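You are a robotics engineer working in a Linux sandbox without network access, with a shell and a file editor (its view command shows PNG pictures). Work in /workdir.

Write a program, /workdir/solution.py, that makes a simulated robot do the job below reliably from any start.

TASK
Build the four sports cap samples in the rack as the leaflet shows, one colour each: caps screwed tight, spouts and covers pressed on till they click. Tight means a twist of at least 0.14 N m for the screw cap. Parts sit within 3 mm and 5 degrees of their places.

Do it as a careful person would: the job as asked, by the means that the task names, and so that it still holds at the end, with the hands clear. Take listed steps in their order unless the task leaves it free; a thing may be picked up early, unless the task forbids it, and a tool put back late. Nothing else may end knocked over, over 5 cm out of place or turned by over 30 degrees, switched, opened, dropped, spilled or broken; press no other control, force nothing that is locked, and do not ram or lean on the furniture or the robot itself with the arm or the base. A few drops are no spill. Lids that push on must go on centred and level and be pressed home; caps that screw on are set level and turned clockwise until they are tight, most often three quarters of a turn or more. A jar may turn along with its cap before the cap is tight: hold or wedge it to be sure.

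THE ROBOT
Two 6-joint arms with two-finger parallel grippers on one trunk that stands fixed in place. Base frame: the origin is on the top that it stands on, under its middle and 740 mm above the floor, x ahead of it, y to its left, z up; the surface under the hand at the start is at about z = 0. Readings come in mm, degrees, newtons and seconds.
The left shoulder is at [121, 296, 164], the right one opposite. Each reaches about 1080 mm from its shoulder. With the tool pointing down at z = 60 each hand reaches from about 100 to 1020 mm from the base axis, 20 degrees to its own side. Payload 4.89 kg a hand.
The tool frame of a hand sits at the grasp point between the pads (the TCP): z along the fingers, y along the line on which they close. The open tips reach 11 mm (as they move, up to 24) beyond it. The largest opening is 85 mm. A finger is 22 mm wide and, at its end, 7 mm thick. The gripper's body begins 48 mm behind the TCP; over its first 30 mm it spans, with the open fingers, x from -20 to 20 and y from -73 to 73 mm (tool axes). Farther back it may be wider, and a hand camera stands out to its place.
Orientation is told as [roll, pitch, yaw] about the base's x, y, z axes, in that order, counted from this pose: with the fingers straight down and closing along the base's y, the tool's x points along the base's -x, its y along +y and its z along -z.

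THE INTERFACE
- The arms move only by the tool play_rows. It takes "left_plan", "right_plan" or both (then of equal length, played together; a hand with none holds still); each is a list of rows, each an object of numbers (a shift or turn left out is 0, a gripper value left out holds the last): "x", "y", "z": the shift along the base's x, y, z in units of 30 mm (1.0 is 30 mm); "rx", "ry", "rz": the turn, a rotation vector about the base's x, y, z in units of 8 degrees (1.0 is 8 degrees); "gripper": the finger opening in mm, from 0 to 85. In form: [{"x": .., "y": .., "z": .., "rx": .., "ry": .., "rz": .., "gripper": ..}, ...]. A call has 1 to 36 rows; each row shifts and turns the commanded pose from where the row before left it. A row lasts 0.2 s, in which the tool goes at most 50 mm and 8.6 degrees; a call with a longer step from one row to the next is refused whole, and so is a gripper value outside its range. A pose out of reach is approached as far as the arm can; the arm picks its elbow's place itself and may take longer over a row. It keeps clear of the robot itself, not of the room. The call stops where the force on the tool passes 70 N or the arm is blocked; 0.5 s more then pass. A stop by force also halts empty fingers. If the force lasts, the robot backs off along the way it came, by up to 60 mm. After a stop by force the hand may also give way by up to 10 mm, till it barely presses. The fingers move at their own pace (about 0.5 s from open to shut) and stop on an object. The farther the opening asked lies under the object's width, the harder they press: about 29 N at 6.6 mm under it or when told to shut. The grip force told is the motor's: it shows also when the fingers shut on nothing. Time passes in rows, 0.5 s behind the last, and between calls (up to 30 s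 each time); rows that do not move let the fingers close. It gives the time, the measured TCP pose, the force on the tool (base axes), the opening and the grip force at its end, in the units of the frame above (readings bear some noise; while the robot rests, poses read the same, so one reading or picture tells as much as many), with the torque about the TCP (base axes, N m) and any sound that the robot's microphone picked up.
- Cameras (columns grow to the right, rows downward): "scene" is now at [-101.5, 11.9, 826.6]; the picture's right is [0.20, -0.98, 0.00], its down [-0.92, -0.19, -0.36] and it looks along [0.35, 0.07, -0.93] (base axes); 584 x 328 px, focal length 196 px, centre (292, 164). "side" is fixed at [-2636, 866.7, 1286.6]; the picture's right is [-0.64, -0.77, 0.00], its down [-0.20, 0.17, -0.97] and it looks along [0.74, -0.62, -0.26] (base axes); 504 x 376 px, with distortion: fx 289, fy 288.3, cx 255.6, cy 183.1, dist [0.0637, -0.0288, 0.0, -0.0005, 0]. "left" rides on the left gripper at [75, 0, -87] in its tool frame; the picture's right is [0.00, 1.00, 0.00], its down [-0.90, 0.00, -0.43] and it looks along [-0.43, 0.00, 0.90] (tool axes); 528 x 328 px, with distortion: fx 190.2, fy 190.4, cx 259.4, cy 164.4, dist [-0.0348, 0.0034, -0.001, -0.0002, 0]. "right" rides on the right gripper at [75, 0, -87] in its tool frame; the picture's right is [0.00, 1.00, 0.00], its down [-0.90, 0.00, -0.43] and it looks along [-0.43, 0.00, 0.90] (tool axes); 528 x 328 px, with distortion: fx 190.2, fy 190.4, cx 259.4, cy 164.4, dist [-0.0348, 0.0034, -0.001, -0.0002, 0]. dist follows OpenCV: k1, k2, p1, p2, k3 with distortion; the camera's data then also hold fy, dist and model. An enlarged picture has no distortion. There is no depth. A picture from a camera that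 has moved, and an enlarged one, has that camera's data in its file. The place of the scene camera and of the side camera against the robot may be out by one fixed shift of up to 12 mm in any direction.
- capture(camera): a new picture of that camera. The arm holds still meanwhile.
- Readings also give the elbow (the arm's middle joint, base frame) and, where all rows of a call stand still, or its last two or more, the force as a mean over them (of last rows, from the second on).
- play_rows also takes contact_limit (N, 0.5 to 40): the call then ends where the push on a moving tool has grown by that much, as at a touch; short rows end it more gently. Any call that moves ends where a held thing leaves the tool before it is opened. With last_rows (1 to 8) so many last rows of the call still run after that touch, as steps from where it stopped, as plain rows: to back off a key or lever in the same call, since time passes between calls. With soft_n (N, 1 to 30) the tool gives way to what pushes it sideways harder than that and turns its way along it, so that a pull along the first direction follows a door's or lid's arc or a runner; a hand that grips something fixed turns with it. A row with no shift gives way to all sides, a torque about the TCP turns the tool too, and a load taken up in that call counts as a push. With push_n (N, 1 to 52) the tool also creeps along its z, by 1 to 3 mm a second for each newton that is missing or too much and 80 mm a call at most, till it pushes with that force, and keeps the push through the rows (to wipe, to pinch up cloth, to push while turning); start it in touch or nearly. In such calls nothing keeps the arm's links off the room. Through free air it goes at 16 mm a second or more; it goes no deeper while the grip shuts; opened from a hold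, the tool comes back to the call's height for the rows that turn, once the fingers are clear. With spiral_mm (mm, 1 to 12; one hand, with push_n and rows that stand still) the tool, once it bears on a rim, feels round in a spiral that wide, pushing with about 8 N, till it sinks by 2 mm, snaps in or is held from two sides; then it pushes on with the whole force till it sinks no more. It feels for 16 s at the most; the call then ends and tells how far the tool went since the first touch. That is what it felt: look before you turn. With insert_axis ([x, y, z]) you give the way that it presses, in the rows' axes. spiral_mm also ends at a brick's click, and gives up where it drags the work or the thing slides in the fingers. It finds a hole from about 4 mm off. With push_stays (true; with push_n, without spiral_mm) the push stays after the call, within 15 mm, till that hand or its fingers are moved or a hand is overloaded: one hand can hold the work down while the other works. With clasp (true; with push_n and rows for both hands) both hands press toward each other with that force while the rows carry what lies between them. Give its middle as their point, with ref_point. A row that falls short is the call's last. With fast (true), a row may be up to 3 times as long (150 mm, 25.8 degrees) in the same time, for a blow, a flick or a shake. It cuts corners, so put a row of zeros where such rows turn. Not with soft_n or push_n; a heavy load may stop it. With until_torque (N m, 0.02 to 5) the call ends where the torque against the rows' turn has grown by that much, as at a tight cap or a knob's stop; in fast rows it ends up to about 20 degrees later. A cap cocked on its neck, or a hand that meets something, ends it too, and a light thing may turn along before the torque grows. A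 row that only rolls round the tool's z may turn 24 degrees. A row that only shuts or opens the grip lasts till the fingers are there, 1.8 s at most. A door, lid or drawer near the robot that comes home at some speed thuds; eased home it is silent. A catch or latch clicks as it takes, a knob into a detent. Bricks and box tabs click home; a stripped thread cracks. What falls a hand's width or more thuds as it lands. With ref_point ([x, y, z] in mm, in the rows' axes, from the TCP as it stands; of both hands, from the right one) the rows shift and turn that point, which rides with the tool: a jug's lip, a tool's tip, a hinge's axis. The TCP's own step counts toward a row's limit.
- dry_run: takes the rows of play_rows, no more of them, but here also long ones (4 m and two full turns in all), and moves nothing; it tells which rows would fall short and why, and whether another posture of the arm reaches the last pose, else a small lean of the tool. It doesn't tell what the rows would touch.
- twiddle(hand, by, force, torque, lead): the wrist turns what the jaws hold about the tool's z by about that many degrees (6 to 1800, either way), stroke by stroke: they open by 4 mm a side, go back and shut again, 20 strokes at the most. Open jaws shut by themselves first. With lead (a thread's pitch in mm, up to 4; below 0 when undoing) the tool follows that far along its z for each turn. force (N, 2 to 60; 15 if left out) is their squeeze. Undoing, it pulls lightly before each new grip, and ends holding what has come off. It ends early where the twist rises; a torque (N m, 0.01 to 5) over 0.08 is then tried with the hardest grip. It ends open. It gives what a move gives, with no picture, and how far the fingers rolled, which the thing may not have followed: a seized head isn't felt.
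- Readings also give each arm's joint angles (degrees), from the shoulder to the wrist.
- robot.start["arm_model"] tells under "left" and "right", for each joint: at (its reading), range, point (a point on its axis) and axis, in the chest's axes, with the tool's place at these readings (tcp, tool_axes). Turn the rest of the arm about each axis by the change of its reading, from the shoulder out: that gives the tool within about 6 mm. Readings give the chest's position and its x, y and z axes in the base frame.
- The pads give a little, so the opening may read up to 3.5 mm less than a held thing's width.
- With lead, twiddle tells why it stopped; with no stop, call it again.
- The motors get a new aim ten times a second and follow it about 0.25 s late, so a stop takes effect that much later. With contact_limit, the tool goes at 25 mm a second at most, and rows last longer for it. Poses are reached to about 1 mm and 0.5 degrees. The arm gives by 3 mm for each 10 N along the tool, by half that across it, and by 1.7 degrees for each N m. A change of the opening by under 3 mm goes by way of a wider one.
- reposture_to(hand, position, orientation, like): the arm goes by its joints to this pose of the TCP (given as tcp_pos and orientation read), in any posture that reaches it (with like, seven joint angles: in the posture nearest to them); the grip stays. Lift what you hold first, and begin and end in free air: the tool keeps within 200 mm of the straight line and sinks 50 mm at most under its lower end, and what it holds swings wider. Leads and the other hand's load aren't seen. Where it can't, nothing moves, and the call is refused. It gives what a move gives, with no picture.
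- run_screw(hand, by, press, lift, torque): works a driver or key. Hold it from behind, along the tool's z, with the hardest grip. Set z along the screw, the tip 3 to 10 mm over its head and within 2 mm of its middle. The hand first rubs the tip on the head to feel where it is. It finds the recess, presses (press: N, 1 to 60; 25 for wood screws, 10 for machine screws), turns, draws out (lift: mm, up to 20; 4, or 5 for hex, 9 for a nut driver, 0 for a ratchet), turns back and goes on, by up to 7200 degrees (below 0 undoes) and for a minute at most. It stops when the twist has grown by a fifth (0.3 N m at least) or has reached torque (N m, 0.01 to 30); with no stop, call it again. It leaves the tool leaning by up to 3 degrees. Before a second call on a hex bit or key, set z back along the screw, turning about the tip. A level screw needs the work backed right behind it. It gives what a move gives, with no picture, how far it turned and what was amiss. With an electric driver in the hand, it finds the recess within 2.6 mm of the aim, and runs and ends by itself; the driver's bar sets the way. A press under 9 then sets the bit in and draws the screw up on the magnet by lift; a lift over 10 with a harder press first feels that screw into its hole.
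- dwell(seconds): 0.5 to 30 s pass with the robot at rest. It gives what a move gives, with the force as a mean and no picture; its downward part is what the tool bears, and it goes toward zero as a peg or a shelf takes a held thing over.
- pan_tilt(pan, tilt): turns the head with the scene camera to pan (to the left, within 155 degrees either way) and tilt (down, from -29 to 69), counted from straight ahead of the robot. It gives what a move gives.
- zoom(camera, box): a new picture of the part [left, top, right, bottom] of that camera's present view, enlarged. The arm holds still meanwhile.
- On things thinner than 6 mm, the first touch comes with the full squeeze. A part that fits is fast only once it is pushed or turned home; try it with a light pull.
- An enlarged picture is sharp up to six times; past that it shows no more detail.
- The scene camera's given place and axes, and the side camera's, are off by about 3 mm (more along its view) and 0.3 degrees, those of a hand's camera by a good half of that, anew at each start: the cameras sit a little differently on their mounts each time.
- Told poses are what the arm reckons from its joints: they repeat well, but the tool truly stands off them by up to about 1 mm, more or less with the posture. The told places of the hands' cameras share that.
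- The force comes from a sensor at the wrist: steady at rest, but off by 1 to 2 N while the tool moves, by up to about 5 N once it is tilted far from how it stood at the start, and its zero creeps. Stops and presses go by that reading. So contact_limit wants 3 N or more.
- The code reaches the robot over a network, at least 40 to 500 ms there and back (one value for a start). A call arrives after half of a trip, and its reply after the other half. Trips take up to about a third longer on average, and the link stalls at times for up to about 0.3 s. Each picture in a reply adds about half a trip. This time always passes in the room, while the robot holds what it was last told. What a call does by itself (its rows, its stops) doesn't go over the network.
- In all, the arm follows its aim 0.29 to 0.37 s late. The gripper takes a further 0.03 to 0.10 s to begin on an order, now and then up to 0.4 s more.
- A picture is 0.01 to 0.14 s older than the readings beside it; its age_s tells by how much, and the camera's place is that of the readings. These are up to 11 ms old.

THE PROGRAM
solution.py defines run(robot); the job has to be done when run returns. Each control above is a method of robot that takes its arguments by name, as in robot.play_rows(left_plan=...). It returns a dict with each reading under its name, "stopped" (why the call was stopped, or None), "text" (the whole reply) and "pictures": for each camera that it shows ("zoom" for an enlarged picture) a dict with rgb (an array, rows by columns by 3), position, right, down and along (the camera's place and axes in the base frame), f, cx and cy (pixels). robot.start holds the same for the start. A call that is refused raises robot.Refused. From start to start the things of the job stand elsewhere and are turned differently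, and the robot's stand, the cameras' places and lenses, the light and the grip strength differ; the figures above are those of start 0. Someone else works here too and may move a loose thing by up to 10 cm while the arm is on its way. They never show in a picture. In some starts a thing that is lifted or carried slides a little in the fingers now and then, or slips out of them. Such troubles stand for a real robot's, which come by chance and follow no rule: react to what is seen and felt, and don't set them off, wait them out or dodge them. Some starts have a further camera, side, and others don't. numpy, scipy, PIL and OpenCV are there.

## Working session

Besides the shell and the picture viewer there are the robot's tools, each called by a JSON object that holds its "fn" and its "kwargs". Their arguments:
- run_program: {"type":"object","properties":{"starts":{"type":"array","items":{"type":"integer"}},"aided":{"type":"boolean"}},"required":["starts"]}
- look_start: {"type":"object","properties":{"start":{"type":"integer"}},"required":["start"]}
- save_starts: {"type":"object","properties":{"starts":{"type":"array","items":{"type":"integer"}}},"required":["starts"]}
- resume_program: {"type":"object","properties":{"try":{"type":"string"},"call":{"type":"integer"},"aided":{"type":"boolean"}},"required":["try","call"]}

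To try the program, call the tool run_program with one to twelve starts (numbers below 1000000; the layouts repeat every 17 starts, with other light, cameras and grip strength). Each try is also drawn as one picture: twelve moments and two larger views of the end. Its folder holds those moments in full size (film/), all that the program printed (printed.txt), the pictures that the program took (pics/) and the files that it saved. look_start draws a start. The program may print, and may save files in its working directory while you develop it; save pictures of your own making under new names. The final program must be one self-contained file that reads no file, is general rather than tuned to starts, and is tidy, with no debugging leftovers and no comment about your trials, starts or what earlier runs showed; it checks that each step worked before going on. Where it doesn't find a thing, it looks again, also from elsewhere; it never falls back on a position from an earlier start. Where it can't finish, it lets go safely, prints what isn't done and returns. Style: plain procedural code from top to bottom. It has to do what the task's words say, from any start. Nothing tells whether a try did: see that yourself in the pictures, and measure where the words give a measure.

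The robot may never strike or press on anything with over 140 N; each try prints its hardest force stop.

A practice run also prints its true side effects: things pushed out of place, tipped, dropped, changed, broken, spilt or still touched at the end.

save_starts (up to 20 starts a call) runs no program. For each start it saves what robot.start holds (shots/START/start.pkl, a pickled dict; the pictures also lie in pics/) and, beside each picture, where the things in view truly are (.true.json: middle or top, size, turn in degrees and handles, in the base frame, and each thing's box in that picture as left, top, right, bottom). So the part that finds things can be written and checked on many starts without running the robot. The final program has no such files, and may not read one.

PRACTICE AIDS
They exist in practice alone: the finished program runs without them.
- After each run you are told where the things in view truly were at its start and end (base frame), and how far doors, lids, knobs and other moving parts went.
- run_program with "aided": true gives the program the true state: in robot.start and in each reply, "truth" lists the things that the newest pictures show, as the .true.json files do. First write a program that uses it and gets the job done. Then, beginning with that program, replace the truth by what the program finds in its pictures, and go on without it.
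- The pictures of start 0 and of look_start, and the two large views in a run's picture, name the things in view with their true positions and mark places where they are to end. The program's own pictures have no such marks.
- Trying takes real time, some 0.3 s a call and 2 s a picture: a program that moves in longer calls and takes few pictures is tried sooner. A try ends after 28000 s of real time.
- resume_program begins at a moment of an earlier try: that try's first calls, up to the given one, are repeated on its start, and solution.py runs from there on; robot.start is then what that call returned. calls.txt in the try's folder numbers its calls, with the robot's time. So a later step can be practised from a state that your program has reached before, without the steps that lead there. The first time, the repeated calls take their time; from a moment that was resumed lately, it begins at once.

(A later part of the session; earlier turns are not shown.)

```bash
cd /workdir; cat src/00_head.py src/10_arm.py src/20_motion.py
```

```text
"""Build the four sports cap samples in the rack: preforms, then screw caps, spouts and dust covers.

Everything is found with the hand cameras. Lengths are in mm, angles in degrees, in the robot's base frame.
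"""
import cv2
import numpy as np
from scipy import ndimage
from scipy.spatial.transform import Rotation

# The robot. Capsules are (end, end, radius), boxes are (centre, axes, half size).
UP = np.array([0.0, 0.0, 1.0])
FINGERS_DOWN = np.diag([-1.0, 1.0, -1.0])
HANDS = ("right", "left")
ARM_BASE = np.array([60.0, -420.0, 164.0])
MIRROR = {"right": np.ones(3), "left": np.array([1.0, -1.0, 1.0])}
CLOCKWISE = {"right": 1, "left": -1}
JOINT_LOW = np.array([-170.0, -95, 2, -66, -170, -175])
JOINT_HIGH = np.array([170.0, 112, 164, 273, 170, 175])
JOINT_SWEEP = np.array([1, 1, 1, 0.6, 0.6, 0.3])
WRIST_BEND = 12
ARM_MARGIN = 35
SHOULDER_RADIUS = 74
SHOULDER_SWEEP = 240
PARKED = np.array([[-155.0, -15, 68, 53, 90, 0], [155.0, -15, 68, 53, 90, 0]])
MAST = [((0, 0, 0), (0, 0, 50), 55), ((-100, 0, 110), (40, 0, 110), 35),
        ((0, 0, 120), (-150, 0, 740), 25), ((-130, 0, 740), (-110, 0, 840), 60)]
BENCH = (np.array([330.0, 0, 0]), np.eye(3), np.array([430.0, 640, 10]))
WALL = (np.array([1250.0, 0, 0]), np.eye(3), np.array([500.0, 3000, 3000]))

# Hand places (x, y, yaw) from which the cameras see the whole bench past the arms, and a second set.
SURVEYS = ([("right", 400, -400, -90), ("right", 500, 150, 0), ("right", 150, 50, 0), ("right", 300, 150, 90),
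            ("left", 300, -250, -90), ("left", 350, 450, 90)],
           [("left", 400, 350, 90), ("left", 150, -100, 0), ("right", 300, 300, 120), ("right", 300, -100, 90),
            ("right", 500, -150, 0), ("right", 350, -500, -90)])
SURVEY_HEIGHT = 400
SURVEY_BOX = (115, 0, 405, 180)
TRAVEL_FLOOR = 135

# The parts as (height, radius) outlines of solids of revolution, and the circles that show as edges on them.
KINDS = ("preform", "cap", "spout", "cover")
PROFILE = {"preform": [(0, 0), (0.9, 4.3), (3.3, 8), (7, 10.4), (11.3, 11.25), (74, 11.25), (74, 16.5),
                       (76, 16.5), (76, 12.5), (79, 12.5), (80, 13.6), (90, 13.6), (93, 12.3)],
           "cap": [(0, 16.75), (17.8, 16.75), (19, 15.65), (19, 6), (33, 6), (34, 5.1)],
           "spout": [(0, 8.8), (10, 8.8), (10, 8), (12, 8), (12, 9.5), (17.4, 9.5), (18, 9.05)],
           "cover": [(0, 14), (21.5, 13), (24, 11.5)]}
RIMS = {"preform": [(74, 16.5), (76, 16.5), (93, 12.3), (93, 10.7)],
        "cap": [(0, 16.75), (0, 14.2), (19, 15.65), (34, 5.1), (34, 3.85)],
        "spout": [(0, 8.8), (0, 6.2), (18, 9.05), (18, 2.75)],
        "cover": [(0, 14), (0, 12.8), (24, 11.5)]}
SEAT = {"preform": 8.0, "cap": 85.0, "spout": 104.0, "cover": 104.0}
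GRIP_HEIGHT = {"preform": 41.5, "cap": 12.0, "spout": 10.0, "cover": 13.0}
GRIP_WIDTH = {"preform": 23.0, "cap": 33.5, "spout": 19.0, "cover": 27.5}
PITCH = 3.0
TIGHT = 0.17

# The rack, the cradle in which the preforms lie, and the leaflet. PIVOT is the height about which a sample rocks.
PIVOT = 31.0
RACK_SIZE = np.array([270.0, 56.0, 42.0])
HOLES = (-99.0, -33.0, 33.0, 99.0)
HOLE_RADIUS = 12.0
TAG_SIZE = np.array([40.0, 9.0, 42.0])
TAG_SIDE = -21.0
CRADLE_SIZE = np.array([200.0, 100.0, 4.0])
CRADLE_HEIGHT = 24.0
SLOTS = (-75.0, -25.0, 25.0, 75.0)
LEAFLET_SIZE = np.array([100.0, 420.0, 300.0])
LEAFLET_LEAN = 27

# Colours as log red and log blue over green, counted from the bench's own colour.
SHADES = {"bench": (0, 0), "grey": (0.1, 0.085), "blue": (-0.08, 0.5), "red": (0.6, 0.13), "yellow": (0.22, -0.4)}
COLOURS = tuple(SHADES)[1:]

state = {}
# ---------------------------------------------------------------- arm geometry

def rot(axis, degrees):
    return Rotation.from_rotvec(np.radians(degrees) * unit(axis)).as_matrix()


def unit(v):
    v = np.asarray(v, float)
    return v / np.maximum(np.linalg.norm(v, axis=-1, keepdims=True), 1e-9)


def heading(degrees):
    return np.array([np.cos(np.radians(degrees)), np.sin(np.radians(degrees)), 0.0])


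def azimuth(v):
    return float(np.degrees(np.arctan2(v[1], v[0])))


def tool_axes(yaw, tilt=0.0):
    """Fingers down, then leaned by tilt toward the heading yaw."""
    return rot(UP, yaw) @ rot([0, 1, 0], -tilt) @ FINGERS_DOWN


def forward(hand, joints):
    """Joint centres and tool pose for rows of six joint angles. The left arm mirrors the right one."""
    a = np.radians(np.atleast_2d(joints)).T
    u = np.stack([np.cos(a[0]), np.sin(a[0]), 0 * a[0]], 1)
    v = np.cross(UP, u)

    def in_plane(angle):
        return np.sin(angle)[:, None] * u + np.cos(angle)[:, None] * UP

    pitch = a[1] + a[2] - a[3] + np.pi / 2
    f = {"base": ARM_BASE + 0 * u, "v": v, "w": in_plane(pitch)}
    f["shoulder"] = f["base"] + 138 * v
    f["elbow_out"] = f["shoulder"] + 425 * in_plane(a[1])
    f["elbow"] = f["elbow_out"] - 131 * v
    f["wrist1"] = f["elbow"] + 392 * in_plane(a[1] + a[2])
    f["wrist2"] = f["wrist1"] + 127 * v
    f["wrist3"] = f["wrist2"] + 100 * f["w"]
    f["z"] = in_plane(pitch + np.pi / 2) * np.sin(a[4])[:, None] + v * np.cos(a[4])[:, None]
    f["x"] = -f["w"] * np.cos(a[5])[:, None] - np.cross(f["z"], f["w"]) * np.sin(a[5])[:, None]
    f["tcp"] = f["wrist3"] + 242 * f["z"]
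    f = {name: value * MIRROR[hand] for name, value in f.items()}
    f["axes"] = np.stack([f["x"], np.cross(f["z"], f["x"]), f["z"]], 2)
    return f


def inverse(hand, tcp, axes, wrist):
    """Joint angles for tool poses, with the wrist bent to one side (+1) or the other (-1); nan if out of reach."""
    axes = np.reshape(axes, (-1, 3, 3))
    centre = np.atleast_2d(tcp) * MIRROR[hand] - 242 * axes[:, :, 2] * MIRROR[hand] - ARM_BASE
    z = axes[:, :, 2] * MIRROR[hand] + 0 * centre
    x = axes[:, :, 0] * MIRROR[hand] + 0 * centre
    with np.errstate(invalid="ignore", divide="ignore"):
        pan = np.arctan2(centre[:, 1], centre[:, 0]) - np.arcsin(134 / np.hypot(centre[:, 0], centre[:, 1]))
        u = np.stack([np.cos(pan), np.sin(pan), 0 * pan], 1)
        v = np.cross(UP, u)
        bend = wrist * np.arccos(np.clip((z * v).sum(1), -1, 1))
        w = np.cross((z - v * np.cos(bend)[:, None]) / np.sin(bend)[:, None], v)
        out, high = ((centre - 100 * w) * u).sum(1), (centre - 100 * w)[:, 2]
        elbow = np.arccos((out ** 2 + high ** 2 - 425 ** 2 - 392 ** 2) / (2 * 425 * 392))
        lift = np.arctan2(out, high) - np.arctan2(392 * np.sin(elbow), 425 + 392 * np.cos(elbow))
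        pitch = lift + elbow + np.pi / 2 - np.arctan2((w * u).sum(1), w[:, 2])
        roll = np.arctan2(-(np.cross(z, w) * x).sum(1), -(w * x).sum(1))
        bend[np.abs(bend) < np.radians(WRIST_BEND + 1)] = np.nan
        middle = (JOINT_LOW + JOINT_HIGH) / 2
        return (np.degrees(np.stack([pan, lift, elbow, pitch, bend, roll], 1)) - middle + 180) % 360 - 180 + middle


def finger_reach(opening):
    """How far the finger tips stand beyond the TCP."""
    return 24.3 - 13 * (min(max(opening, 0), 85) / 85) ** 2.6


def hand_capsules(opening):
    """The gripper as (end, end, radius) in tool axes."""
    y, z = opening / 2, finger_reach(opening)
    knuckle = -63 - 0.3 * opening
    parts = [((0, -24, -85), (0, 24, -85), 22), ((0, 0, -68), (0, 0, -68), 21),
             ((81, 0, -100), (81, 0, -100), 19), ((45, 0, -118), (62, 0, -110), 9),
             ((-42, 0, -97), (-42, 0, -108), 19)]
    for side in (-1, 1):
        parts.append(((0, side * (y + 25), z - 48), (0, side * 62, knuckle), 11))
        parts.append(((0, side * (y + 12), z - 44), (0, side * (y + 12), z - 44), 13))
        for x in (-1, 1):
            parts.append(((5 * x, side * (y + 6), z - 6), (5 * x, side * (y + 6), z - 36), 6.5))
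            parts.append(((12 * x, side * (y + 8), z - 58), (12 * x, side * 14, -78), 7))
    return parts


def link_capsules(f):
    """The arm's links as (end, end, radius), from the column to the gripper's body."""
    return [(f["base"] - 140 * UP, f["base"] + 20 * UP, 62),
            (f["shoulder"] - 100 * f["v"], f["shoulder"] + 20 * f["v"], 60),
            (0.9 * f["shoulder"] + 0.1 * f["elbow_out"], f["elbow_out"], 50),
            (f["elbow"] + 10 * f["v"], f["elbow"] + 140 * f["v"], 57),
            (f["elbow"], f["wrist1"], 40),
            (f["wrist1"] - 20 * f["v"], f["wrist1"] + 120 * f["v"], 40),
            (f["wrist2"] - 10 * f["w"], f["wrist2"] + 110 * f["w"], 40),
            (f["wrist3"] - 20 * f["z"], f["tcp"] - 178 * f["z"], 40),
            (f["tcp"] - 160 * f["z"], f["tcp"] - 118 * f["z"], 40)]


def arm_capsules(hand, joints, opening):
    """Links and gripper of one arm in one posture, in the base frame."""
    f = forward(hand, joints)
    tcp, axes = f["tcp"][0], f["axes"][0]
    return ([(a[0], b[0], r) for a, b, r in link_capsules(f)]
            + [(tcp + axes @ a, tcp + axes @ b, r) for a, b, r in hand_capsules(opening)])


def beads(capsules):
    """Capsules as strings of spheres: centres, radii and the capsule that each one belongs to."""
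    centres, radii, owner = [], [], []
    for i, (a, b, r) in enumerate(capsules):
        a, b = np.asarray(a, float), np.asarray(b, float)
        length = np.nanmax(np.r_[np.linalg.norm(np.atleast_2d(b - a), axis=1), 0])
        for t in np.linspace(0, 1, int(np.ceil(length / (1.1 * r))) + 1):
            centres.append(a + t * (b - a))
            radii.append(r)
            owner.append(i)
    return np.stack(centres, -2), np.array(radii, float), np.array(owner)


def capsule_gaps(points, capsules):
    """Distance from each point to each capsule's surface."""
    a, b, r = (np.array(column, np.float32) for column in zip(*capsules))
    p = points.reshape(-1, 3).astype(np.float32)
    d = b - a
    dd = (d * d).sum(1) + 1e-6
    along = p @ d.T - (a * d).sum(1)
    t = np.clip(along / dd, 0, 1)
    square = (p * p).sum(1)[:, None] - 2 * (p @ a.T) + (a * a).sum(1) - t * (2 * along - t * dd)
    return (np.sqrt(np.maximum(square, 0)) - r).reshape(points.shape[:-1] + (len(r),))


def box_gap(points, box):
    centre, axes, half = box
    d = np.abs((points - centre) @ axes) - half
    return np.linalg.norm(np.maximum(d, 0), axis=-1) + np.minimum(d.max(-1), 0)


def clearance(hand, joints, opening, scene, load=()):
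    """The least room, in mm, that the arm and its load have in each posture; below 0 it may not stand there."""
    joints = np.atleast_2d(joints)
    room = np.full(len(joints), -99.0)
    with np.errstate(invalid="ignore"):
        valid = ((joints > JOINT_LOW + 3) & (joints < JOINT_HIGH - 3)).all(1)
    for first in range(0, valid.sum(), 150):
        rows = np.flatnonzero(valid)[first:first + 150]
        f = forward(hand, joints[rows])
        links = link_capsules(f)
        link_centres, link_radii, link_owner = beads(links[1:])
        local, hand_radii, _ = beads(hand_capsules(opening) + list(load))
        centres = np.concatenate([link_centres, f["tcp"][:, None] + local @ f["axes"].transpose(0, 2, 1)], 1)
        radii = np.r_[link_radii, hand_radii]
        owner = np.r_[link_owner + 1, np.full(len(hand_radii), len(links))]
        is_link = owner < len(links) - 1

        gap = centres[..., 2] - scene["floor"] * (owner >= 4)
        gap = np.minimum(gap, capsule_gaps(centres, scene["capsules"]).min(-1))
        for box in scene["boxes"]:
            gap = np.minimum(gap, box_gap(centres, box))
        # The shoulder's place is known best, so it may pass closer than the other links.
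        gap = np.where(owner == 1, 4 * (gap - SHOULDER_RADIUS), gap - radii - 6 * is_link)
        if scene["arm"]:
            other = capsule_gaps(centres, scene["arm"])
            gap = np.minimum(gap, other[..., :len(links) - 1].min(-1) - radii - ARM_MARGIN)
            gap = np.minimum(gap, other[..., len(links) - 1:].min(-1) - radii - ARM_MARGIN * is_link)

        # The controller refuses postures that bring the wrist or the hand near the arm's own shoulder.
        outer = owner >= 5
        own = np.full((len(rows), outer.sum()), 999.0)
        for a, b, r in links[:3]:
            d = (b - a)[:, None]
            rel = centres[:, outer] - a[:, None]
            t = np.clip((rel * d).sum(2) / (d * d).sum(2), 0, 1)
            own = np.minimum(own, np.linalg.norm(rel - t[..., None] * d, axis=2) - r)
        own = (own - radii[outer] - np.where(is_link[outer], 43, 36)).min(1)
        # Rows cannot steer a wrist that stands right over the column.
        aside = 3 * (np.hypot(*(f["wrist3"] - f["base"])[:, :2].T) - 141)
        room[rows] = np.min([gap.min(1), aside, np.where(own < 0, own - 2, 16 + 2 * own)], 0)
    return room
# ---------------------------------------------------------------- moving the arms

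class Trouble(Exception):
    """A step did not go as planned."""


def order(name, **arguments):
    """Call the robot and keep its newest readings."""
    try:
        reply = getattr(state["robot"], name)(**arguments)
    except state["robot"].Refused as refusal:
        raise Trouble(str(refusal))
    if "left_tcp_pos" in reply:
        state["readings"] = reply
    return reply


def reading(hand, name):
    return np.array(state["readings"][f"{hand}_{name}"], float)


def joints_of(hand):
    return np.delete(reading(hand, "joint angles"), 2)


def opening_of(hand):
    return float(reading(hand, "opening"))


def pose_of(hand):
    turn = Rotation.from_euler("xyz", reading(hand, "orientation"), degrees=True).as_matrix()
    return reading(hand, "tcp_pos"), turn @ FINGERS_DOWN


def aim_of(hand):
    """The commanded pose, from which the next row starts."""
    return state["aim"].get(hand) or pose_of(hand)


def other(hand):
    return "left" if hand == "right" else "right"


def turn_between(axes_from, axes_to):
    return np.degrees(Rotation.from_matrix(axes_to @ axes_from.T).as_rotvec())


def follow(hand, poses, grip=None, **options):
    """Play one row for each pose. Gives the reason why the arm stopped early, or None."""
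    rows, last = [], aim_of(hand)
    for pose in poses:
        step = np.r_[(pose[0] - last[0]) / 30, turn_between(last[1], pose[1]) / 8]
        rows.append(dict(zip(("x", "y", "z", "rx", "ry", "rz"), map(float, step))))
        last = pose
    if grip is not None:
        rows[0]["gripper"] = float(grip)
    for first in range(0, len(rows), 36):
        reply = order("play_rows", **{f"{hand}_plan": rows[first:first + 36]}, **options)
        state["sounds"] += str(reply.get("heard", ""))
        stop = reply["stopped"] or next((key for key in reply if "out of reach" in key), None)
        if stop:
            state["aim"][hand] = None
            return stop
    state["aim"][hand] = None if "push_n" in options else last
    return None


def line(start, tcp, axes, step=30.0, turn=7.0):
    """Evenly spaced poses along a straight move."""
    shift, twist = tcp - start[0], turn_between(start[1], axes)
    count = max(1, int(np.ceil(max(np.linalg.norm(shift) / step, np.linalg.norm(twist) / turn))))
    return [(start[0] + shift * t, Rotation.from_rotvec(twist * t, degrees=True).as_matrix() @ start[1])
            for t in np.arange(1, count + 1) / count]


def slide(hand, tcp, axes=None, step=30.0, rest=0, **options):
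    """A straight move, then some rows at rest. Gives the reason why the arm stopped early, or None."""
    start = aim_of(hand)
    poses = line(start, np.asarray(tcp, float), start[1] if axes is None else axes, step)
    return follow(hand, poses + poses[-1:] * rest, **options)


def must(stop):
    if stop:
        raise Trouble(stop)


def settle_at(hand, tcp, axes):
    """Go to a nearby pose and trim away what the joints' friction leaves over."""
    must(slide(hand, tcp, axes, step=10, rest=2))
    for _ in range(2):
        at, turned = pose_of(hand)
        if np.linalg.norm((tcp - at)[:2]) < 0.5:
            break
        aim = aim_of(hand)
        twist = Rotation.from_rotvec(0.5 * turn_between(turned, axes), degrees=True).as_matrix()
        must(slide(hand, aim[0] + 0.7 * (tcp - at), twist @ aim[1], rest=2))


def set_grip(hand, opening):
    order("play_rows", **{f"{hand}_plan": [{"gripper": float(opening)}]})
    return opening_of(hand)


def between(a, b, step=2.5):
    count = max(1, int(np.ceil(np.abs((b - a) * JOINT_SWEEP).max() / step)))
    return a + (b - a) * (np.arange(1, count + 1) / count)[:, None]


def find_path(hand, start, goal, opening, scene, load):
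    """Corners of a clear joint path: two random trees grown toward each other, then pulled straight."""
    ends = np.array([start, goal])
    room_at_ends = clearance(hand, ends, opening, scene, load)
    crossing = start[4] * goal[4] < 0

    def free_part(a, b):
        points = between(a, b)
        from_ends = np.linalg.norm((points[:, None] - ends) * JOINT_SWEEP, axis=2)
        need = np.minimum((room_at_ends - 2 + 0.4 * from_ends).min(1), 12)
        good = clearance(hand, points, opening, scene, load) >= need
        if not crossing:
            good &= np.abs(points[:, 4]) > min(WRIST_BEND, abs(start[4]) - 1)
        return points[:len(points) if good.all() else int(np.argmin(good))], good.all()

    def is_free(a, b):
        return free_part(a, b)[1]

    def grow(tree, target):
        nodes, parents = tree
        near = int(np.argmin(np.linalg.norm((np.array(nodes) - target) * JOINT_SWEEP, axis=1)))
        points, arrived = free_part(nodes[near], target)
        for point in list(points[:-1][::-6][::-1]) + [target] * int(arrived):
            nodes.append(point)
            parents.append(near)
            near = len(nodes) - 1
        return arrived

    def branch(tree):
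        path, i = [], len(tree[0]) - 1
        while i >= 0:
            path.append(tree[0][i])
            i = tree[1][i]
        return path

    if is_free(start, goal):
        return [start, goal]
    random = np.random.default_rng(1)
    trees = [([start], [-1]), ([goal], [-1])]
    for attempt in range(2500):
        mine, theirs = trees[attempt % 2], trees[1 - attempt % 2]
        around = start + (goal - start) * random.uniform() if attempt % 4 < 2 else random.choice(mine[0])
        target = around + random.normal(size=6) * min(12 + attempt / 12, 45)
        target[1:3] -= random.uniform(0, 25, 2)
        size = len(mine[0])
        grow(mine, np.clip(target, JOINT_LOW + 5, JOINT_HIGH - 5))
        if len(mine[0]) > size and grow(theirs, mine[0][-1]):
            break
    else:
        raise Trouble(f"no clear way for the {hand} arm")
    path = branch(trees[0])[::-1] + branch(trees[1])[1:]
    corners, i = [start], 0
    while i < len(path) - 1:
        i = next((j for j in range(len(path) - 1, i + 1, -1) if is_free(path[i], path[j])), i + 1)
        corners.append(path[i])
    return corners


def travel(hand, goal, grip=None):
    """Move an arm to a posture along a clear path."""
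    start = joints_of(hand)
    if np.linalg.norm(aim_of(hand)[0] - pose_of(hand)[0]) > 1.5:
        state["aim"][hand] = None
    opening = opening_of(hand) if grip is None else max(grip, opening_of(hand))
    corners = find_path(hand, start, goal, opening, scene_for(hand, state["floor"]), load_of(hand))
    points = []
    for a, b in zip(corners, corners[1:]):
        f = forward(hand, between(a, b, 1.0))
        shift = np.linalg.norm(np.diff(f["tcp"], axis=0), axis=1).max(initial=0)
        twist = np.linalg.norm(np.diff(f["axes"], axis=0), axis=(1, 2)).max(initial=0) * 40.6
        count = int(np.ceil(len(f["tcp"]) * max(shift / 44, twist / 8, 0.11)))
        points += [a + (b - a) * t for t in np.arange(1, count + 1) / count] + [b]
    poses = []
    for i, point in enumerate(points):
        f = forward(hand, point)
        pose = f["tcp"][0], f["axes"][0]
        before = points[i - 1] if i else start
        if start[4] * goal[4] < 0 and (min(abs(point[4]), abs(before[4])) < WRIST_BEND - 3):
            # Rows cannot steer the wrist through its stretched posture; the joints are moved directly there.
            if poses:
                must(follow(hand, poses, grip))
                poses = []
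            if abs(point[4]) >= WRIST_BEND - 3:
                angles = Rotation.from_matrix(pose[1] @ FINGERS_DOWN).as_euler("xyz", degrees=True)
                state["aim"][hand] = None
                must(order("reposture_to", hand=hand, position=pose[0].tolist(), orientation=angles.tolist(),
                           like=np.insert(point, 2, 0.0).tolist())["stopped"])
        else:
            poses += line(poses[-1] if poses else aim_of(hand), *pose, step=48, turn=8.5)
    must(follow(hand, poses + poses[-1:], grip))
    if np.abs(joints_of(hand) - goal).max() > 6:
        raise Trouble(f"the {hand} arm is not in the planned posture")
```

```bash
cd /workdir; cat src/30_picture.py src/35_world.py
```

```text
# ---------------------------------------------------------------- pictures and edge fitting

def camera_at(tcp, axes, mount):
    """Place and axes (right, down, along) of a hand camera; mount holds its place and turn in tool axes."""
    return tcp + axes @ mount[:3], axes @ Rotation.from_rotvec(mount[3:], degrees=True).as_matrix()


def prepare(hand, reply):
    """A picture with its camera, a colour label for each pixel and the image gradients."""
    rgb = np.asarray(reply["rgb"], np.float32)
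    picture = {"hand": hand, "tool": pose_of(hand), "f": reply["f"], "size": np.array(rgb.shape[1::-1]),
               "centre": np.array([reply["cx"], reply["cy"]]) - 0.5}
    picture["eye"], picture["axes"] = camera_at(*picture["tool"], state["mount"][hand])
    robot = MAST + [part for h in HANDS for part in arm_capsules(h, joints_of(h), opening_of(h))]
    centres, radii, _ = beads(robot)
    apart = np.linalg.norm(centres - picture["eye"], axis=1) > radii + 22
    picture["robot"] = centres[apart], radii[apart]

    smooth = cv2.GaussianBlur(rgb, (0, 0), 0.9)
    logs = np.log(smooth + 12)
    chroma = logs[..., [0, 2]] - logs[..., [1]]
    greenish = (np.abs(chroma.sum(2) + 0.33) < 0.18) & (np.abs(chroma[..., 0] - chroma[..., 1]) < 0.45)
    chroma -= np.median(chroma[greenish], axis=0) if greenish.mean() > 0.02 else (-0.15, -0.14)
    shades = np.array(list(SHADES.values()), np.float32)
    picture["label"] = ((chroma[:, :, None] - shades) ** 2).sum(3).argmin(2)
    picture["light"] = smooth.mean(2)

    scale = cv2.blur(picture["light"], (9, 9))[..., None] + 40
    gx, gy = (cv2.Sobel(smooth, cv2.CV_32F, *way) / 8 / scale for way in ((1, 0), (0, 1)))
    picture["slopes"] = np.dstack([(gx * gx).sum(2), 2 * (gx * gy).sum(2), (gy * gy).sum(2)])
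    return picture


def project(picture, points):
    seen = (np.asarray(points, float) - picture["eye"]) @ picture["axes"]
    return picture["centre"] + picture["f"] * seen[..., :2] / np.maximum(seen[..., 2:], 1.0)


def at_height(picture, pixels, z):
    flat = (np.asarray(pixels, float) - picture["centre"]) / picture["f"]
    rays = flat @ picture["axes"][:, :2].T + picture["axes"][:, 2]
    return picture["eye"] + rays * (z - picture["eye"][2]) / rays[..., 2:]


def in_frame(picture, pixels, border=2):
    return ((pixels > border) & (pixels < picture["size"] - 1 - border)).all(-1)


def sample(image, pixels):
    """The image's values at the pixels nearest to these places."""
    index = np.clip(np.rint(pixels), 0, np.array(image.shape[1::-1]) - 1).astype(int)
    return image[index[..., 1], index[..., 0]]


def hidden(eye, points, spheres):
    """Which points lie behind one of the spheres (centres, radii), seen from the eye."""
    rays = (points - eye).astype(np.float32)
    reach = np.linalg.norm(rays, axis=1, keepdims=True)
    centres = (spheres[0] - eye).astype(np.float32)
    along = (rays / reach) @ centres.T
    nearest = np.clip(along, 0, reach)
    return ((centres ** 2).sum(1) - nearest * (2 * along - nearest) < spheres[1] ** 2).any(1)


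def frame_of(axis, toward):
    first = np.cross(np.cross(axis, toward), axis)
    first = unit(first if np.linalg.norm(first) > 1e-6 else np.cross(axis, [0.6, 0.8, 0.1]))
    return first, np.cross(axis, first)


def circle(centre, first, second, radius, count):
    """Points on a circle and its direction at each of them."""
    angles = np.linspace(0, 2 * np.pi, count, endpoint=False)[:, None]
    return (centre + radius * (np.cos(angles) * first + np.sin(angles) * second),
            np.cos(angles) * second - np.sin(angles) * first)


def stroke(a, b, count):
    return a + (b - a) * (np.arange(count)[:, None] + 0.5) / count, np.tile(unit(b - a), (count, 1))


def is_inside(kind, foot, axis, points, shrink=0.0):
    heights, radii = np.array(PROFILE[kind], float).T
    height = (points - foot) @ axis
    radius = np.linalg.norm(points - foot - height[..., None] * axis, axis=-1)
    limit = np.interp(height, heights + 1e-3 * np.arange(len(heights)), radii, left=0, right=0)
    return (radius < limit - shrink) & (height < heights[-1] - shrink) & (height > shrink)


def part_edges(kind, foot, axis, eye):
    """A part's rims and side contours as points, directions and whether the part leaves them in sight."""
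    first, second = frame_of(axis, eye - foot)
    pieces = [circle(foot + height * axis, first, second, radius, int(16 + 2.5 * radius))
              for height, radius in RIMS[kind]]
    real = [np.ones(len(points), bool) for points, _ in pieces]
    away, above = (eye - foot) @ first, (eye - foot) @ axis
    for (h0, r0), (h1, r1) in zip(PROFILE[kind], PROFILE[kind][1:]):
        for side in (-1, 1) if h1 > h0 else ():
            cosine = (r0 + (above - h0) * (r1 - r0) / (h1 - h0)) / max(away, 1e-3)
            turn = side * np.arccos(np.clip(cosine, -1, 1))
            out = np.cos(turn) * first + np.sin(turn) * second
            count = int(np.ceil(np.hypot(h1 - h0, r1 - r0) / 1.7))
            pieces.append(stroke(foot + h0 * axis + r0 * out, foot + h1 * axis + r1 * out, count))
            real.append(np.full(count, abs(cosine) < 0.97))
    points, directions = (np.concatenate(column) for column in zip(*pieces))
    rays = points[:, None] + unit(eye - points)[:, None] * (1.2 * 1.4 ** np.arange(13))[:, None]
    return points, directions, np.concatenate(real) & ~is_inside(kind, foot, axis, rays, 0.1).any(1)


def on_rack(rack, x, y=0.0, z=0.0):
    """A point given in the rack's own axes; rack is (x, y, yaw)."""
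    return np.array([rack[0], rack[1], z]) + x * heading(rack[2]) + y * heading(rack[2] + 90)


def joined(pieces):
    points, directions = (np.concatenate(column) for column in zip(*pieces))
    return points, directions, np.ones(len(points), bool)


def rectangle(place, x, y, size):
    corners = [on_rack(place, x + size[0] * a / 2, y + size[1] * b / 2, size[2])
               for a, b in ((-1, -1), (1, -1), (1, 1), (-1, 1), (-1, -1))]
    return [stroke(a, b, int(3 + size[i % 2] / 5)) for i, (a, b) in enumerate(zip(corners, corners[1:]))]


def outline_edges(place, size):
    return joined(rectangle(place, 0, 0, size))


def rack_edges(rack):
    """The outline of the rack's top, its holes and its tags."""
    pieces = rectangle(rack, 0, 0, RACK_SIZE)
    for x in HOLES:
        pieces += rectangle(rack, x, TAG_SIDE, TAG_SIZE)
        pieces.append(circle(on_rack(rack, x, 0, RACK_SIZE[2]), heading(rack[2]), heading(rack[2] + 90), HOLE_RADIUS, 28))
    return joined(pieces)


def edge_strength(picture, pixels, normals):
    """How strongly the picture changes across edges with these normals."""
    weights = np.stack([normals[:, 0] ** 2, normals[:, 0] * normals[:, 1], normals[:, 1] ** 2], 1)
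    grid = pixels.astype(np.float32)
    slopes = cv2.remap(picture["slopes"], grid[..., 0], grid[..., 1], cv2.INTER_LINEAR)
    return np.sqrt(np.maximum((slopes * weights).sum(2), 0))


def linearise(model, values, spread):
    """For each picture: the model's visible edge pixels, their normals and how they move with each value."""
    views = model(values)
    moved = [model(values + 0.01 * step) for step in np.diag(spread)]
    for i, (picture, points, directions, visible) in enumerate(views):
        pixels = project(picture, points)
        visible = visible & in_frame(picture, pixels, 4) & ~hidden(picture["eye"], points, picture["robot"])
        if visible.any():
            along = unit(project(picture, points + 0.1 * directions) - pixels)
            shifts = np.stack([project(*view[i][:2]) - pixels for view in moved], 1) / 0.01
            yield picture, pixels[visible], along[visible] @ [[0, 1], [-1, 0]], shifts[visible]


def fit_edges(model, guess, spread, search=0):
    """Fit values so that the model's edges lie on those in the pictures.

    model(values) gives (picture, points, directions, visible) for each picture. The first `search` values
    are looked for all over their spread. Gives the values and the share of the edge points that were met.
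    """
    guess, spread = np.array(guess, float), np.array(spread, float)
    values = guess.copy()
    if search:
        steps = np.linspace(-1, 1, {1: 61, 2: 45}.get(search, 17))
        trials = np.stack(np.meshgrid(*[steps] * search), -1).reshape(-1, search)
        votes = np.zeros(len(trials))
        for picture, pixels, normals, shifts in linearise(model, values, spread):
            strength = edge_strength(picture, pixels + np.einsum("tv,pvx->tpx", trials, shifts[:, :search]), normals)
            votes += (strength / (strength + 0.03)).sum(1)
        values[:search] += trials[np.argmax(votes)] * spread[:search]
    met = 0.0
    for window in (4.0, 3.0, 2.0, 1.5, 1.5):
        offsets = np.linspace(-window - 1, window + 1, int(8 * window + 9))
        rows, errors, weights = [], [], []
        for picture, pixels, normals, shifts in linearise(model, values, spread):
            strength = edge_strength(picture, pixels + offsets[:, None, None] * normals, normals)
            strength = ndimage.gaussian_filter1d(strength, 1.6, axis=0, mode="nearest")
            peaks = (strength[1:-1] >= strength[:-2]) & (strength[1:-1] > strength[2:])
            best = 1 + np.argmax(peaks * strength[1:-1] * np.exp(-0.5 * (offsets[1:-1, None] / window) ** 2), 0)
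            before, peak, after = (strength[best + k, np.arange(len(best))] for k in (-1, 0, 1))
            errors.append(offsets[best] + 0.125 * (after - before) / np.maximum(2 * peak - before - after, 1e-6))
            weights.append(peaks.any(0) * np.clip(peak / 0.012 - 0.5, 0, 1))
            rows.append(np.einsum("pvx,px->pv", shifts, normals))
        if sum(map(len, rows)) < 12:
            return guess, 0.0
        rows, errors, weights = np.concatenate(rows), np.concatenate(errors), np.concatenate(weights)
        step = np.zeros(len(values))
        for width in (1.5 * window, window, 0.7 * window):
            trust = weights * np.maximum(1 - ((errors - rows @ step) / width) ** 2, 0) ** 2
            step = np.linalg.solve((rows.T * trust) @ rows + np.eye(len(values)),
                                   (rows.T * trust) @ errors + (guess - values) / spread)
        values += step * spread
        met = float(np.mean(weights * (np.abs(errors - rows @ step) < 0.9)))
    return values, met
# ---------------------------------------------------------------- what stands where

def length_of(kind):
    return PROFILE[kind][-1][0]


def radius_of(kind):
    return max(radius for _, radius in PROFILE[kind])


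def middle_of(kind, pose):
    return pose[0] + pose[1] * length_of(kind) / 2


def part_capsules(kind, foot, axis):
    spans = {"preform": [(11.5, 75, 11.5), (76, 81, 17.5)], "cap": [(9.5, 9.5, 19), (22, 30, 7)],
             "spout": [(9, 9, 12.5)], "cover": [(12, 12, 17.5)]}
    return [(foot + low * axis, foot + high * axis, radius) for low, high, radius in spans[kind]]


def box_at(place, size):
    """The box of a thing that stands on the bench at place (x, y, yaw)."""
    return np.array([place[0], place[1], size[2] / 2]), rot(UP, place[2]), np.array(size) / 2


def hole_of(colour, z):
    return on_rack(state["rack"], state["holes"][colour], 0.0, z)


def sample_capsules(skip=()):
    return [capsule for colour, kind in state["built"] if colour not in skip
            for capsule in part_capsules(kind, hole_of(colour, SEAT[kind]), UP)]


def load_of(hand):
    """The part in this hand as capsules in tool axes."""
    held = state["held"]
    return part_capsules(held["kind"], held["foot"], held["axis"]) if held and held["hand"] == hand else []


def held_pose():
    """Foot and axis of the held part in the base frame."""
    tcp, axes = pose_of(state["held"]["hand"])
    return tcp + axes @ state["held"]["foot"], axes @ state["held"]["axis"]


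def scene_for(hand, floor, skip=(), parked=False):
    """All that an arm has to keep clear of, but for the boxes, samples and parts named in skip."""
    loose = [capsule for key, pose in state["loose"].items() if key not in skip
             for capsule in part_capsules(key[1], *pose)]
    return {"floor": floor, "capsules": MAST + loose + sample_capsules(skip),
            "boxes": [WALL] + [box for name, box in state["boxes"].items() if name not in skip],
            "arm": arm_capsules(other(hand), parking(other(hand)) if parked else joints_of(other(hand)), 85)}


def can_swing_to(hand, angles):
    """Whether the shoulder can swing to these angles without passing through a sample."""
    pans = np.arange(-170.0, 171, 2)
    f = forward(hand, np.outer(pans, [1, 0, 0, 0, 0, 0]))
    blocked = pans[capsule_gaps(f["shoulder"] + 20 * f["v"], MAST + sample_capsules()).min(1) < SHOULDER_RADIUS + 3]
    now = joints_of(hand)[0]
    return (angles > blocked[blocked < now].max(initial=-180)) & (angles < blocked[blocked > now].min(initial=180))


def hems_in(hand, colour):
    """Whether this sample will stand where the shoulder swings."""
    return "rack" in state["boxes"] and np.hypot(*(hole_of(colour, 0) - ARM_BASE * MIRROR[hand])[:2]) < SHOULDER_SWEEP


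def parking(hand):
    """An arm parks on its outer side, unless the samples would shut it in there."""
    inner = joints_of(hand)[0] > 140 or any(hems_in(hand, colour) for colour in COLOURS)
    return PARKED[int(inner)] if can_swing_to(hand, PARKED[int(inner), 0]) else PARKED[int(not inner)]


def is_parked(hand):
    return np.abs(joints_of(hand) - parking(hand)).max() < 7


def go_to(hand, posture, grip=None):
    """Park the other arm, then move this one."""
    if not is_parked(other(hand)):
        travel(other(hand), parking(other(hand)))
    travel(hand, posture, None if load_of(hand) else grip)


def choose(hand, axes, stops, opening, skip=(), load=(), costs=0.0, least=2, turning=False):
    """The best of several ways to visit a place, as (effort, its number, its first posture), or None.

    Each way has its tool axes and the places that the tool passes, with at least this much room. For turning,
    the wrist should be wound back and have room all round.
    """
    scene, now, best = scene_for(hand, -10, skip, parked=True), joints_of(hand), None
    for wrist in (1, -1):
        joints = np.stack([inverse(hand, stop, axes, wrist) for stop in np.swapaxes(stops, 0, 1)], 1)
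        room = clearance(hand, joints.reshape(-1, 6), opening, scene, load).reshape(len(axes), -1).min(1)
        smooth = np.abs(np.diff(joints, axis=1)).max((1, 2), initial=0) < 35
        effort = (costs + np.abs((joints[:, 0] - now) * JOINT_SWEEP).max(1) + 15 * np.maximum(14 - room, 0)
                  + 70 * (wrist < 0) + 50 * (wrist * now[4] < 0) + 3 * np.maximum(35 - np.abs(joints[:, 0, 4]), 0))
        if turning:
            effort += 0.5 * CLOCKWISE[hand] * joints[:, 0, 5] + 90 + 600 * np.mean(room < least)
        effort = np.where(smooth & (room > least) & can_swing_to(hand, joints[:, 0, 0]), effort, np.inf)
        i = int(np.argmin(effort))
        if effort[i] < (best[0] if best else np.inf):
            best = effort[i], i, joints[i, 0]
    return best


def hover_height(axes, load=()):
    """The height of the TCP at which the hand and its load clear all that stands on the bench."""
    centres, radii, _ = beads(hand_capsules(20) + list(load))
    return TRAVEL_FLOOR + 10 - (axes[..., 2, :] @ centres.T - radii).min(-1)


def raise_hand(hand):
    tcp, axes = aim_of(hand)
    height = hover_height(axes, load_of(hand))
    if tcp[2] < height - 2:
        must(slide(hand, [tcp[0], tcp[1], height]))
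```

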